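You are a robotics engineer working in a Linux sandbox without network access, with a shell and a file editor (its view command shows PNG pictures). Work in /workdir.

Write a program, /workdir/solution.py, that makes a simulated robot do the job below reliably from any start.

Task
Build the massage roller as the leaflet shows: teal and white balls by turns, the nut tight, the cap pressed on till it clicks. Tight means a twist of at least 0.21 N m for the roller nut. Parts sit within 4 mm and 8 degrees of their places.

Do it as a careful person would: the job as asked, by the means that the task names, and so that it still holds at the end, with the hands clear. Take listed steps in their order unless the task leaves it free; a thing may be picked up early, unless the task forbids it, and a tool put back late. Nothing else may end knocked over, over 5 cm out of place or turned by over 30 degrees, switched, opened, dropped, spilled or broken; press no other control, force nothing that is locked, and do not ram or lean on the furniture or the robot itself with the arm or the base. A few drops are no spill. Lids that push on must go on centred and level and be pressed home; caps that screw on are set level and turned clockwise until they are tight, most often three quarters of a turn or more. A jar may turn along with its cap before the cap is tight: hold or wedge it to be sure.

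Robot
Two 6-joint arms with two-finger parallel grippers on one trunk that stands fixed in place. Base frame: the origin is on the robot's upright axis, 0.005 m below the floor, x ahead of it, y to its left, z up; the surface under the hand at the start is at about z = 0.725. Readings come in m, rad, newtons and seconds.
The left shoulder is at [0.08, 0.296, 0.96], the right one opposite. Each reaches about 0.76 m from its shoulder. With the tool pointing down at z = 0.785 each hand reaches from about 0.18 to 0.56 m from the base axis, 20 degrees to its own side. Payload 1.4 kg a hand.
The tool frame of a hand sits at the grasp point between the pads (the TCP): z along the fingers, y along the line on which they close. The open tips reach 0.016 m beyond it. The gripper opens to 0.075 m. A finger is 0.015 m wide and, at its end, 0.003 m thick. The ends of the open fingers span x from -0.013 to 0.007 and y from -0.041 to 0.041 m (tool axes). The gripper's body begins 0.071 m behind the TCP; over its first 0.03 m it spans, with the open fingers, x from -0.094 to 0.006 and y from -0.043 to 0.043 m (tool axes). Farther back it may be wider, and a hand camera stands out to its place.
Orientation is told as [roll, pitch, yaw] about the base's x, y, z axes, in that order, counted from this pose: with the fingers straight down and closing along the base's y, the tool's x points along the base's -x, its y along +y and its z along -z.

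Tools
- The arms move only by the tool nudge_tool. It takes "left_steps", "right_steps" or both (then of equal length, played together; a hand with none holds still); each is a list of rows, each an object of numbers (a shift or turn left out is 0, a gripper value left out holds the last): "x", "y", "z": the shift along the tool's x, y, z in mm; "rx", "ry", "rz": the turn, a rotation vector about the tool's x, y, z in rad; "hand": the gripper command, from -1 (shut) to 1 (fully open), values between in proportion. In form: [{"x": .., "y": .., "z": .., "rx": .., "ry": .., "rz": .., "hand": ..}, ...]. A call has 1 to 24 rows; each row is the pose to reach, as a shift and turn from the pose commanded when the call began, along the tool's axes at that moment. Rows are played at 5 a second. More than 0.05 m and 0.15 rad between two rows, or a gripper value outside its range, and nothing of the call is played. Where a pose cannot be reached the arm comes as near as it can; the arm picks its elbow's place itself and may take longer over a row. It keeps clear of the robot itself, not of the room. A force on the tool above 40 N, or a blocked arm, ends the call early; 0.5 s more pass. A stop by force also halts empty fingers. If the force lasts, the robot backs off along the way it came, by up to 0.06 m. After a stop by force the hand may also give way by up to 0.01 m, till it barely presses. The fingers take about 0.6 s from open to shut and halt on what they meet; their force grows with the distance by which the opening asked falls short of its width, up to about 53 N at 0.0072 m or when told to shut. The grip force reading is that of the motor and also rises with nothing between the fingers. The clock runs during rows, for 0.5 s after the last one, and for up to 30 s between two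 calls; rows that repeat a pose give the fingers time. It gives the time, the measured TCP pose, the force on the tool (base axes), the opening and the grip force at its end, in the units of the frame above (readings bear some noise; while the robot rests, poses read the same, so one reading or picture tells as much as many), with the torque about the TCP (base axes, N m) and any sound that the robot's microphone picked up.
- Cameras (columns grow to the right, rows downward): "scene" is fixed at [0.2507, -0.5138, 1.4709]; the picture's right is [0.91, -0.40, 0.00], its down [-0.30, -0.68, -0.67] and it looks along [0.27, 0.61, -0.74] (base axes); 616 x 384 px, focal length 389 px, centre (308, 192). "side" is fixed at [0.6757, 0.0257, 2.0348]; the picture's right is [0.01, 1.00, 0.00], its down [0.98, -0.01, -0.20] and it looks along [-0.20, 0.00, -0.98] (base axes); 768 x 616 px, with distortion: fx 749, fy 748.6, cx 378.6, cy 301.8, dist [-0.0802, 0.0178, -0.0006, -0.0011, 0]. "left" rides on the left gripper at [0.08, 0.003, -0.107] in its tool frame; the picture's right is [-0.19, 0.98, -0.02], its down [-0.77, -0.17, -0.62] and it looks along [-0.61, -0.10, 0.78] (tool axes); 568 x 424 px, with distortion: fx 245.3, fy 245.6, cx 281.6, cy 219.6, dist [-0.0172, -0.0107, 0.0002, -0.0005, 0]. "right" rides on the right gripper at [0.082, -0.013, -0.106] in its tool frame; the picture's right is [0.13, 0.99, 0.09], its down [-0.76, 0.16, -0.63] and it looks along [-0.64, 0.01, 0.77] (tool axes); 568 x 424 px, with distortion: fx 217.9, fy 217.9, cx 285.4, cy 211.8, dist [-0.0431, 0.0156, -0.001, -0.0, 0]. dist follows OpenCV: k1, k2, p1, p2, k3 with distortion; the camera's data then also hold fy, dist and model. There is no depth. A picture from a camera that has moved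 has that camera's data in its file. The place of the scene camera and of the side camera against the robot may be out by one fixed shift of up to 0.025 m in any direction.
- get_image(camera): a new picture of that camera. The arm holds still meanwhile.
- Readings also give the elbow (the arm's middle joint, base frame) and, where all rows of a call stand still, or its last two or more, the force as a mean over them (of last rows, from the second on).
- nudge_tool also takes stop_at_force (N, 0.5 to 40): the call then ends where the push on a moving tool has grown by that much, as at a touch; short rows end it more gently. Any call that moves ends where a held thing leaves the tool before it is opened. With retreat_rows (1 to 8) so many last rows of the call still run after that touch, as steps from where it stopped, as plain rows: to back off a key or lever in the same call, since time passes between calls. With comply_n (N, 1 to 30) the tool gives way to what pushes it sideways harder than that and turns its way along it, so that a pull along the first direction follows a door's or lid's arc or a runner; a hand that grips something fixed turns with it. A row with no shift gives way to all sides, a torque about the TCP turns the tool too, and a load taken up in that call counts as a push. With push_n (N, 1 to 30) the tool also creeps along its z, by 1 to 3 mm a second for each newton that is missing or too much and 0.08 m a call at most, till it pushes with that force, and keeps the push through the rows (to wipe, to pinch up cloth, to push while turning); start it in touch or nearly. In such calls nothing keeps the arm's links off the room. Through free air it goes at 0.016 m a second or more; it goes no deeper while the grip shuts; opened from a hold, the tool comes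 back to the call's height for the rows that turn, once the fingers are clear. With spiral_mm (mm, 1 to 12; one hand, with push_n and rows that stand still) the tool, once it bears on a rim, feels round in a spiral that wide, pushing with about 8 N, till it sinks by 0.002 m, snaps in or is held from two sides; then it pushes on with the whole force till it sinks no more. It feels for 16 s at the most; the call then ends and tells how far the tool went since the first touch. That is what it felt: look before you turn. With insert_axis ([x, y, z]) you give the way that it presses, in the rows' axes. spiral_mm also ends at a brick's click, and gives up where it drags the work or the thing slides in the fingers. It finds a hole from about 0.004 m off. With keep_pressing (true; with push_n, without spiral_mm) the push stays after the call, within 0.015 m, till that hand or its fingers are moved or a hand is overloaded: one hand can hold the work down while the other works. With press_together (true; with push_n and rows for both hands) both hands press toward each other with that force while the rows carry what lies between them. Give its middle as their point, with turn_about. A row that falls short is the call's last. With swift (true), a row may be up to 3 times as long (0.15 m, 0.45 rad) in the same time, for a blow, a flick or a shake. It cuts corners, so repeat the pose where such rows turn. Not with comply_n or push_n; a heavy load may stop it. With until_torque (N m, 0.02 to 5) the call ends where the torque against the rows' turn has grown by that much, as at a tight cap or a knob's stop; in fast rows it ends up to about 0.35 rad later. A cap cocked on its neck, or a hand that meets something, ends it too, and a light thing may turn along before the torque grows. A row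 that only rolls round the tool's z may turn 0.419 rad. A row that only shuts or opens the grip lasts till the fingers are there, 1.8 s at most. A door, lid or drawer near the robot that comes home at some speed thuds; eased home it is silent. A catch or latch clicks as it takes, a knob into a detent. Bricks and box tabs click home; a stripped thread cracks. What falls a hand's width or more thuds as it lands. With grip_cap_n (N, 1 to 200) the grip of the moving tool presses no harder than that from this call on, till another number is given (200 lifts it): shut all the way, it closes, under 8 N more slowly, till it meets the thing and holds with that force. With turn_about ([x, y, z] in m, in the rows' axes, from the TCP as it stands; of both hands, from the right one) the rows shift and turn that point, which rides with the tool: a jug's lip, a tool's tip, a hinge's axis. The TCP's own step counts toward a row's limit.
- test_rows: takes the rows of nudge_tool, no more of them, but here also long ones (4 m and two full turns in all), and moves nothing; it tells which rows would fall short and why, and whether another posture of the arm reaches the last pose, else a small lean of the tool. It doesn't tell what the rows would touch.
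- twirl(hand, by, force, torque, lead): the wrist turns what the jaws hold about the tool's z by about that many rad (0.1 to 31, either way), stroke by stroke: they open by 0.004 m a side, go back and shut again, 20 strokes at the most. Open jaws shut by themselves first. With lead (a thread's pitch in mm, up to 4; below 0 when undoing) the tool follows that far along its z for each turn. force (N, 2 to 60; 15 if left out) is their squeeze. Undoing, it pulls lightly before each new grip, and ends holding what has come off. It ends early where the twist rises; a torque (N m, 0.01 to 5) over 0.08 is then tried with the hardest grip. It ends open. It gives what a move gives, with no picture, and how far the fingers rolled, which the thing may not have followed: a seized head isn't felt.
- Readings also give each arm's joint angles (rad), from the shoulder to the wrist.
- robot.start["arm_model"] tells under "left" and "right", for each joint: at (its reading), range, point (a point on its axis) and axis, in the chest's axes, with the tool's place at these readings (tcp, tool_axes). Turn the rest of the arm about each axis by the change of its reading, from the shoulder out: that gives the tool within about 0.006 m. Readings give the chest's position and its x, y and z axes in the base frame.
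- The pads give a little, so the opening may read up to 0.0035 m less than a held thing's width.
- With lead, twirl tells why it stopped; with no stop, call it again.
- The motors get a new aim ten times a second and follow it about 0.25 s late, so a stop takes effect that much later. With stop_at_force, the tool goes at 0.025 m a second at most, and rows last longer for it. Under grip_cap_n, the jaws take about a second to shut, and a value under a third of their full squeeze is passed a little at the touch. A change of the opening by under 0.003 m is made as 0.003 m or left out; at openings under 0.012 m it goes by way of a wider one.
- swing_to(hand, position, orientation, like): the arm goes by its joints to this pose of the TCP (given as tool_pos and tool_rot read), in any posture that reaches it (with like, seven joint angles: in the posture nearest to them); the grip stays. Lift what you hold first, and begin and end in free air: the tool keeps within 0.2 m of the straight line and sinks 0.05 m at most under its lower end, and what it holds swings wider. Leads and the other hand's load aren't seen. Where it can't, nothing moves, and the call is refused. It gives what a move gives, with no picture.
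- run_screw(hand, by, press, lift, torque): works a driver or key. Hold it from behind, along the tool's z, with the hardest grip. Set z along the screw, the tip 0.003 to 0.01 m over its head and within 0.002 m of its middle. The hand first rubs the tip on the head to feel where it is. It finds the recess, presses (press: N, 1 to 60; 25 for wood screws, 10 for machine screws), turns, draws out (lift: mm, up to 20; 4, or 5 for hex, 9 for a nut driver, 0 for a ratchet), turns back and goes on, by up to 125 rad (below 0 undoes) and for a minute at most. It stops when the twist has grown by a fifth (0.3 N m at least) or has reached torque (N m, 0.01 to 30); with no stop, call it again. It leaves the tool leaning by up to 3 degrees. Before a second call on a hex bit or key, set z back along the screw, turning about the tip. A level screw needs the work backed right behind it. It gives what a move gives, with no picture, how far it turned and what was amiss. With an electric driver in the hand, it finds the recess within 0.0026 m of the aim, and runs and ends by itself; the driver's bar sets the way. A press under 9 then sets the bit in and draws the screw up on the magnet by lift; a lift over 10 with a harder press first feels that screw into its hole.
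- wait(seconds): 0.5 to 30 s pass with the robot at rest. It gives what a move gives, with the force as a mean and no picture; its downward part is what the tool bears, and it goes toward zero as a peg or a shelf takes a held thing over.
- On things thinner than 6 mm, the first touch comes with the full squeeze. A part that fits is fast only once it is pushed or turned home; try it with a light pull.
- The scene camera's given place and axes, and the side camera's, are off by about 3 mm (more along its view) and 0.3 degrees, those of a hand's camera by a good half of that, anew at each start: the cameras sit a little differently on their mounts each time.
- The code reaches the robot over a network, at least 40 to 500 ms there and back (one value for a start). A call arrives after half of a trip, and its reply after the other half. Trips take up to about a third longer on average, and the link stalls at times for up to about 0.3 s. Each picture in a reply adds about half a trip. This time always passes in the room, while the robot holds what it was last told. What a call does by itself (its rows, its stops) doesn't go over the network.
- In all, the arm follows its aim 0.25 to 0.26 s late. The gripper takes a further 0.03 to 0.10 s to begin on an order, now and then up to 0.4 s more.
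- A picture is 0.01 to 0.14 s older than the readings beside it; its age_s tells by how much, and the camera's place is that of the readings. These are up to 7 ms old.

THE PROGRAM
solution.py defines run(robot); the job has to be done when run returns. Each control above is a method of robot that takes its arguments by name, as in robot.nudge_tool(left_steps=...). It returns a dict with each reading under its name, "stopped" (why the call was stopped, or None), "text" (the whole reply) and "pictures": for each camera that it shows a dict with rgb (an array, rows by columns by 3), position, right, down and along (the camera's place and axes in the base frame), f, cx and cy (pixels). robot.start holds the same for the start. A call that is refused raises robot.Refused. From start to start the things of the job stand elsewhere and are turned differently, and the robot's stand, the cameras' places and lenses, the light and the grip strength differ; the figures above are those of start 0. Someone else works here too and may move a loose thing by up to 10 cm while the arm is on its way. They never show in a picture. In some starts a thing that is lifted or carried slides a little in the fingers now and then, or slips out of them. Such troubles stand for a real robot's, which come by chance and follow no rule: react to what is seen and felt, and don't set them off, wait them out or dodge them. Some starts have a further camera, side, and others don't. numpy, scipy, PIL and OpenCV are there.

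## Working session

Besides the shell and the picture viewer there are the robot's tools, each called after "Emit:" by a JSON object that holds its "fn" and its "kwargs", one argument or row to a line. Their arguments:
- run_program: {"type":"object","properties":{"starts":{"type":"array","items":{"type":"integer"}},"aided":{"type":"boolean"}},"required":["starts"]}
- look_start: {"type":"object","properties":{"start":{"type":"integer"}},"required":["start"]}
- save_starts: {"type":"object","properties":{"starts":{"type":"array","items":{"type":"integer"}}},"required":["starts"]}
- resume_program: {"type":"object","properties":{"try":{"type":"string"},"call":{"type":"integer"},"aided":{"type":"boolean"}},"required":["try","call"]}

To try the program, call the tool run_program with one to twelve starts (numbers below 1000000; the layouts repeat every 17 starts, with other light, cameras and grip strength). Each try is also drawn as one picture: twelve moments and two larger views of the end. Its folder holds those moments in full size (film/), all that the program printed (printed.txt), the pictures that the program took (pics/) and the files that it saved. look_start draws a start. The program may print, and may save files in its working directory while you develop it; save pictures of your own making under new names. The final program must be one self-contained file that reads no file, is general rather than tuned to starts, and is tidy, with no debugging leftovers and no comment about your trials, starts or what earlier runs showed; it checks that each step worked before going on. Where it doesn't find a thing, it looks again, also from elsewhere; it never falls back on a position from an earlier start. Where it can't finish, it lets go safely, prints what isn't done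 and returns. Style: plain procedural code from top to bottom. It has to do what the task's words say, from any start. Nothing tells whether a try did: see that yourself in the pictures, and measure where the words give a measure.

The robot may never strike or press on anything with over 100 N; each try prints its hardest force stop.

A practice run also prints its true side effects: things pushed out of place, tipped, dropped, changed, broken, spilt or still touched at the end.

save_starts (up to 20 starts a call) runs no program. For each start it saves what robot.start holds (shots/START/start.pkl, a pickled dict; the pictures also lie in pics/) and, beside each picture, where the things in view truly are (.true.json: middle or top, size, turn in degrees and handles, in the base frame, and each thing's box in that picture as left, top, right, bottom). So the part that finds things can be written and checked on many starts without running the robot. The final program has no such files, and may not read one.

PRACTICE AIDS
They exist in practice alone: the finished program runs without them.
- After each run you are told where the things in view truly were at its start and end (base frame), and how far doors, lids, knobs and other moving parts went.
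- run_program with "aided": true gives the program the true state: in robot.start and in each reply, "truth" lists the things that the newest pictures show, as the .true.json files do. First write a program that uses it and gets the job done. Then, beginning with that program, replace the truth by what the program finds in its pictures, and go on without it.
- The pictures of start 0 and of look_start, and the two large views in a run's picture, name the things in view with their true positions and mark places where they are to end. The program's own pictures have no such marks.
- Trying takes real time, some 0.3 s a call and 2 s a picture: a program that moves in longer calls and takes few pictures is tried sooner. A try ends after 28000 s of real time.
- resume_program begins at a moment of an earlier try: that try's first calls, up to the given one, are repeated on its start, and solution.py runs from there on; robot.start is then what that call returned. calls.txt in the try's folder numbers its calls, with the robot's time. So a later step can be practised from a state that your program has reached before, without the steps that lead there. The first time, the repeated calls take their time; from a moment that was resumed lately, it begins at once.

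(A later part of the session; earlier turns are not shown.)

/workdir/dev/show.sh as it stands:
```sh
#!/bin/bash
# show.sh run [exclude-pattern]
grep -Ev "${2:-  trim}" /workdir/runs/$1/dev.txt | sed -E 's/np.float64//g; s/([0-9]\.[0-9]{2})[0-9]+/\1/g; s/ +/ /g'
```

```bash
cd /workdir; dev/show.sh 018_start8 | awk 'NR<8 || NR>42' | cut -c1-170
```

```text
[212 0] start [ -2.42 -1.27 149.74] yaw 1.78 tilt [0.6 0. ] [ 0. -1. 2. -6. 1. 10.] [3.0, 1.6, -0.8] [-0.11, 0.31, 0.06] base [-0.99 -0.7 ] -90 0.61
[214 467] press [ -2.49 -2.17 147.17] yaw 1.77 tilt [0.59 0.01] [-1. 67. 42. 32. 53. -3.] [5.8, 2.0, 12.6] [-0.05, 0.3, 0.01] base [-0.94 -0.77] -89 0.61
[216 470] t [ -3.39 -1.61 147.33] yaw 1.53 tilt [0.6 0. ] [ 6. 49. 46. 52. 63. 12.] [5.4, 2.3, 10.9] [0.01, 0.03, 0.12] base [-0.86 -0.76] -89 0.64
[217 472] t [ -3.58 -1.49 147.29] yaw 1.29 tilt [0.6 0. ] [ 6. 49. 51. 71. 55. 22.] [4.2, 2.2, 10.5] [0.17, -0.2, 0.17] base [-0.86 -0.76] -89 0
[218 474] t [ -4.06 -1.38 146.89] yaw 1.03 tilt [0.6 0. ] [ 4. 52. 47. 95. 37. 16.] [3.9, 1.8, 11.3] [0.06, -0.19, 0.13] base [-0.86 -0.76] -89 0
[219 477] t [ -4.42 -1.24 146.92] yaw 0.79 tilt [0.59 0. ] [ 4. 48. 59. 90. 22. 19.] [4.0, 1.8, 10.2] [0.22, -0.39, 0.11] base [-0.86 -0.76] -89 0
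[221 479] t [ -4.93 -0.85 146.06] yaw 0.54 tilt [0.58 0. ] [ 4. 86. 42. 106. 9. 17.] [-5.0, -5.0, 11.7] [0.07, -0.16, 0.14] base [-0.82 -0.8 ] -90 0.63
[284 592] t [ -3.48 -0.36 147.84] yaw 0.75 tilt [0.6 0. ] [ 3. 50. 58. 95. 18. 13.] [5.1, 2.2, 11.9] [-0.14, 0.13, 0.12] base [-0.52 -0.63] -95 0.60
[285 594] t [ -3.54 -0.2 147.8 ] yaw 0.70 tilt [0.6 0. ] [ 3. 50. 58. 96. 16. 14.] [3.1, 0.8, 10.9] [0.05, -0.14, 0.14] base [-0.52 -0.63] -95 0
[286 596] t [ -3.94 -0.68 146.88] yaw 0.64 tilt [0.59 0. ] [ 3. 74. 38. 122. 13. 15.] [-1.4, -1.4, 9.8] [0.09, -0.1, 0.11] base [-0.52 -0.63] -95 0
[287 597] t [ -4.03 -0.43 146.53] yaw 0.57 tilt [0.59 0. ] [ 1. 90. 35. 118. 3. 9.] [-4.7, -5.2, 11.2] [0.33, -0.39, 0.13] base [-0.52 -0.63] -95 0
[289 598] t [ -3.79 -0.64 146.63] yaw 0.51 tilt [0.59 0. ] [ 3. 91. 33. 119. 3. 13.] [-3.8, -4.4, 12.8] [0.08, -0.24, 0.13] base [-0.47 -0.58] -96 0.60
[290 600] t [ -3.42 -0.85 146.56] yaw 0.45 tilt [ 0.58 -0. ] [ 4. 88. 39. 111. 1. 14.] [-7.0, -5.4, 12.0] [0.3, -0.46, 0.09] base [-0.47 -0.58] -96 0
[291 602] t [ -4.04 0.05 146.72] yaw 0.39 tilt [ 0.58 -0. ] [ 1. 89. 37. 111. -6. 10.] [-5.1, -5.5, 12.2] [0.29, -0.45, 0.16] base [-0.47 -0.58] -96 0
[292 603] t [ -4. 0.15 146.8 ] yaw 0.33 tilt [ 0.58 -0. ] [ 2. 88. 41. 105. -9. 6.] [-6.3, -5.7, 12.4] [0.31, -0.36, 0.12] base [-0.47 -0.58] -96 0
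[294 605] t [ -3.61 -0.3 146.77] yaw 0.28 tilt [ 0.58 -0. ] [ 3. 89. 37. 107. -10. 16.] [-5.8, -5.0, 11.7] [0.22, -0.41, 0.15] base [-0.61 -0.66] -94 0.60
[295 606] t [ -3.66 -0.07 146.77] yaw 0.21 tilt [ 0.58 -0. ] [ 3. 86. 44. 95. -14. 12.] [-5.7, -6.0, 11.7] [0.23, -0.36, 0.13] base [-0.61 -0.66] -94 0
[296 608] t [ -3.67 0.14 146.91] yaw 0.16 tilt [ 0.58 -0. ] [ 2. 88. 40. 97. -18. 15.] [-6.2, -4.8, 12.0] [0.22, -0.28, 0.17] base [-0.61 -0.66] -94 0
[297 609] t [ -3.82 0.26 146.99] yaw 0.11 tilt [ 0.59 -0. ] [ 3. 93. 30. 104. -15. 28.] [-4.8, -5.5, 11.8] [0.09, -0.09, 0.25] base [-0.61 -0.66] -94 0
[299 611] t [ -3.8 0.25 147.01] yaw 0.05 tilt [ 0.58 -0. ] [ 4. 91. 34. 94. -17. 26.] [-4.4, -5.6, 12.1] [0.24, -0.23, 0.28] base [-0.64 -0.64] -93 0.60
[301 613] t [ -3.91 0.5 147.01] yaw -0.01 tilt [ 0.58 -0.01] [ 3. 90. 36. 87. -22. 22.] [-4.0, -4.8, 11.3] [0.31, -0.19, 0.37] base [-0.63 -0.63] -94 0.61
[303 615] t [ -3.69 0.65 147.02] yaw -0.06 tilt [ 0.58 -0.01] [ 4. 90. 37. 82. -23. 27.] [-5.1, -5.9, 12.1] [0.36, -0.23, 0.36] base [-0.64 -0.59] -93 0.60
[305 616] t [ -3.84 0.79 147. ] yaw -0.12 tilt [ 0.58 -0.01] [ 5. 88. 40. 73. -22. 33.] [-3.5, -5.9, 11.1] [0.36, -0.12, 0.44] base [-0.64 -0.55] -94 0.61
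[307 618] t [ -3.84 0.74 146.94] yaw -0.17 tilt [ 0.58 -0.01] [ 5. 93. 30. 78. -23. 43.] [-3.3, -5.8, 11.5] [0.15, 0.24, 0.43] base [-0.54 -0.47] -94 0.61
[309 620] t [ -3.87 1.21 146.97] yaw -0.24 tilt [ 0.58 -0.01] [ 4. 89. 38. 63. -29. 36.] [-5.3, -6.2, 12.4] [0.53, -0.22, 0.5] base [-0.67 -0.44] -97 0.60
[311 622] t [ -4.25 1.55 147.03] yaw -0.29 tilt [ 0.58 -0.01] [ 3. 90. 36. 58. -31. 40.] [-5.3, -7.0, 11.4] [0.51, -0.12, 0.48] base [-0.92 0.18] -108 0.60
[313 624] t [ -4.83 2.28 146.86] yaw -0.35 tilt [ 0.58 -0.01] [ 2. 88. 39. 48. -31. 38.] [-5.4, -7.7, 10.9] [0.37, -0.07, 0.55] base [-1.35 0.81] -119 0.60
[315 626] t [ -5.26 3.24 146.8 ] yaw -0.42 tilt [ 0.57 -0.01] [ 1. 86. 43. 37. -32. 34.] [-6.2, -6.5, 11.3] [0.4, -0.09, 0.47] base [-2.22 1.96] -141 0.59
[317 627] t [ -5.15 3.38 146.84] yaw -0.47 tilt [ 0.57 -0.01] [ 2. 90. 36. 38. -32. 43.] [-6.0, -7.3, 11.1] [0.35, -0.12, 0.57] base [-2.8 3.16] -159 0.58
[319 629] t [ -5.36 4.06 146.85] yaw -0.52 tilt [ 0.57 -0.01] [ 1. 93. 32. 36. -31. 50.] [-5.8, -7.3, 10.8] [0.38, -0.12, 0.61] base [-3.53 4.1 ] -179 0.59
[321 631] t [ -5.34 3.99 146.85] yaw -0.58 tilt [ 0.57 -0.02] [ 2. 98. 22. 37. -32. 60.] [-6.4, -7.1, 11.3] [0.18, 0.07, 0.56] base [-3.84 4.66] -191 0.59
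[323 634] press [ -4.95 5.34 148.97] yaw -0.59 tilt [ 0.58 -0.01] [-3. 23. -7. 8. 25. 40.] [-6.9, -8.7, 0.5] [0.12, 0.11, 0.39] base [-3.91 4.82] -189 0.57
[328 644] press [ -5.54 2.23 146.51] yaw 0.97 tilt [0.58 0. ] [ -6. 86. 38. 104. 9. -1.] [-5.5, -0.8, 12.2] [-0.1, -0.14, -0.07] base [-3.91 4.93] -192 0.60
[330 645] t [ -6.84 4.47 147.18] yaw 0.96 tilt [ 0.6 -0. ] [ 8. 49. 56. 90. 51. 62.] [4.9, 1.4, 10.6] [-0.01, 0.1, 0.65] base [-3.94 4.95] -191 0.62
[332 647] t [ -6.89 4.62 147.15] yaw 0.92 tilt [ 0.6 -0. ] [10. 47. 59. 89. 59. 79.] [5.5, 0.9, 10.8] [0.12, 0.14, 0.88] base [-3.97 4.93] -192 0.60
[334 649] t [ -7.05 4.61 147.16] yaw 0.86 tilt [ 0.6 -0.01] [ 9. 51. 53. 98. 53. 78.] [5.3, 0.1, 10.5] [0.11, 0.24, 0.92] base [-4. 4.86] -193 0.61
[336 651] t [ -7.05 4.71 147.24] yaw 0.81 tilt [ 0.6 -0.01] [ 10. 54. 47. 106. 54. 84.] [6.7, 0.7, 11.2] [0.08, 0.27, 1.0] base [-3.92 4.88] -194 0.60
[338 652] t [ -7.15 4.77 147.03] yaw 0.76 tilt [ 0.6 -0.01] [ 11. 63. 46. 105. 58. 97.] [4.2, -1.9, 12.1] [0.3, 0.05, 1.15] base [-4.07 4.85] -195 0.59
[340 654] t [ -8.35 5.32 146.11] yaw 0.70 tilt [ 0.58 -0. ] [ 10. 85. 32. 119. 58. 98.] [-4.6, -8.3, 10.0] [0.54, -0.27, 1.07] base [-4.8 5.67] -217 0.61
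[342 656] t [ -9.2 6.49 146.29] yaw 0.64 tilt [ 0.58 -0. ] [ 7. 86. 43. 106. 52. 90.] [-4.5, -6.0, 10.8] [0.44, -0.18, 1.05] base [-6.19 6.68] -252 0.59
[344 658] t [ -9.43 6.57 146.27] yaw 0.59 tilt [ 0.58 -0. ] [ 9. 90. 37. 113. 57. 101.] [-4.6, -6.1, 10.9] [0.51, -0.06, 1.21] base [-6.32 6.77] -259 0.63
[346 660] t [-10.86 6.95 146.21] yaw 0.53 tilt [ 0.57 -0. ] [ 6. 93. 32. 113. 50. 94.] [-4.3, -6.6, 11.8] [0.42, -0.19, 1.08] base [-7.26 7.3 ] -288 0.66
[348 662] t [-11.7 8.01 146.25] yaw 0.47 tilt [ 0.57 -0. ] [ 5. 93. 32. 111. 50. 95.] [-3.4, -5.4, 11.8] [0.4, -0.04, 1.14] base [-8.26 8.32] -318 0.63
[350 663] t [-12.32 8.89 146.33] yaw 0.42 tilt [ 0.57 -0. ] [ 3. 95. 30. 112. 48. 98.] [-3.6, -5.7, 12.1] [0.34, 0.02, 1.13] base [-9.25 9.11] -353 0.60
[352 665] t [-11.93 8.67 146.1 ] yaw 0.36 tilt [ 0.57 -0.02] [ 0. 92. 34. 107. 35. 107.] [-3.2, -5.8, 11.8] [0.21, 0.12, 1.15] base [-9.31 9.18] -358 0.59
[354 667] t [-11.48 8.76 145.94] yaw 0.30 tilt [ 0.57 -0.02] [ 1. 89. 39. 100. 31. 110.] [-2.1, -5.6, 12.8] [0.11, 0.17, 1.17] base [-9.31 9.2 ] -358 0.59
[356 669] t [-11.17 8.94 145.75] yaw 0.22 tilt [ 0.57 -0.02] [-1. 88. 40. 97. 19. 93.] [-3.8, -5.4, 12.1] [0.22, 0.03, 1.1] base [-9.37 9.26] -358 0.59
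[358 670] t [-11.75 9.05 145.65] yaw 0.16 tilt [ 0.57 -0.02] [-1. 90. 35. 96. 16. 89.] [-2.8, -6.2, 11.3] [0.22, 0.15, 1.0] base [-9.34 9.21] -361 0.59
[360 672] t [-11.51 9.15 145.51] yaw 0.09 tilt [ 0.57 -0.02] [-1. 90. 34. 93. 8. 79.] [-3.5, -6.2, 11.8] [0.23, 0.06, 0.94] base [-9.37 9.22] -360 0.58
[362 674] t [-11.33 9.33 145.38] yaw 0.02 tilt [ 0.56 -0.02] [-1. 88. 38. 84. 4. 75.] [-1.8, -4.2, 11.9] [0.22, 0.1, 0.83] base [-9.37 9.26] -359 0.58
[364 676] t [-10.95 8.95 145.17] yaw -0.04 tilt [ 0.56 -0.02] [ 1. 85. 42. 74. -0. 67.] [-3.6, -5.3, 11.0] [0.25, 0.06, 0.74] base [-9.4 9.3] -359 0.57
[366 678] t [-11.24 9.27 144.8 ] yaw -0.11 tilt [ 0.57 -0.01] [ -2. 93. 25. 84. -13. 53.] [-3.3, -6.0, 11.3] [0.26, 0.02, 0.68] base [-9.41 9.26] -360 0.57
[368 680] t [-11.19 8.79 144.7 ] yaw -0.17 tilt [ 0.57 -0.01] [ 1. 93. 24. 76. -11. 50.] [-4.7, -6.3, 11.5] [0.26, 0.0, 0.58] base [-9.35 9.32] -360 0.56
[370 681] t [-11.68 9.14 144.7 ] yaw -0.24 tilt [ 0.57 -0.01] [ -1. 93. 25. 66. -18. 39.] [-3.1, -4.9, 11.6] [0.25, 0.0, 0.47] base [-9.35 9.33] -360 0.56
[372 683] t [-10.64 8.53 144.38] yaw -0.31 tilt [ 0.57 -0.01] [ -1. 88. 32. 53. -27. 33.] [-2.6, -4.8, 12.4] [0.08, 0.06, 0.31] base [-9.32 9.32] -357 0.55
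[374 685] t [-10.04 8.28 144.48] yaw -0.38 tilt [ 0.58 -0.01] [ -1. 93. 22. 54. -35. 21.] [-4.0, -5.0, 11.3] [-0.04, 0.01, 0.13] base [-9.26 9.18] -357 0.55
[376 688] press [ -8. 8.2 146.76] yaw -0.40 tilt [ 0.58 -0. ] [ 0. 18. -7. 0. 20. 5.] [-7.6, -8.0, -0.9] [0.05, 0.03, 0.08] base [-9.2 9.18] -355 0.55
[381 698] press [-10.9 6.27 146.35] yaw 1.16 tilt [0.58 0.01] [-6. 88. 33. 99. 17. -6.] [-5.5, -2.2, 10.3] [0.08, -0.37, -0.19] base [-9.19 9.24] -354 0.59
[382 699] t [-12.44 8.17 147.14] yaw 1.13 tilt [0.6 0. ] [ 8. 51. 49. 86. 56. 40.] [6.3, 1.8, 11.5] [-0.02, 0.35, 0.53] base [-9.19 9.24] -354 0
[384 701] t [-12.49 8.08 147.04] yaw 1.10 tilt [ 0.6 -0. ] [10. 47. 57. 79. 65. 67.] [6.4, 0.6, 10.4] [0.17, 0.11, 0.79] base [-9.28 9.24] -356 0.59
[386 703] t [-12.76 8.15 147.06] yaw 1.06 tilt [ 0.6 -0.01] [10. 44. 65. 71. 68. 90.] [6.0, 0.2, 10.8] [0.18, 0.27, 1.02] base [-9.29 9.23] -357 0.59
[388 704] t [-13.5 7.99 146.81] yaw 1.01 tilt [ 0.6 -0.01] [10. 49. 55. 82. 68. 99.] [4.2, -1.0, 10.8] [0.3, 0.07, 1.1] base [-10.21 8.85] -388 0.58
[390 706] t [-14.64 8.38 146.89] yaw 0.96 tilt [ 0.59 -0.01] [ 9. 50. 56. 81. 66. 98.] [6.0, -0.1, 10.9] [0.28, 0.15, 1.14] base [-11.36 8.98] -417 0.59
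[392 709] press [-13.6 9.3 149.25] yaw 0.92 tilt [ 0.6 -0. ] [ 5. -16. 5. -22. 33. 58.] [3.1, 0.4, -0.7] [0.12, 0.04, 0.65] base [-11.87 9.21] -431 0.59
[394 711] open [-12.6 8.67 149.21] yaw 0.90 tilt [ 0.6 -0. ] [ 0. -1. 1. 1. -9. -14.] [0.3, -0.3, -0.3] [0.02, -0.04, -0.06] base [-11.85 9.23] -431 0.60
[396 711] NUT [-12.31 9.44 149.4 ] 0.59
[396 711] MARK cpu 6
```

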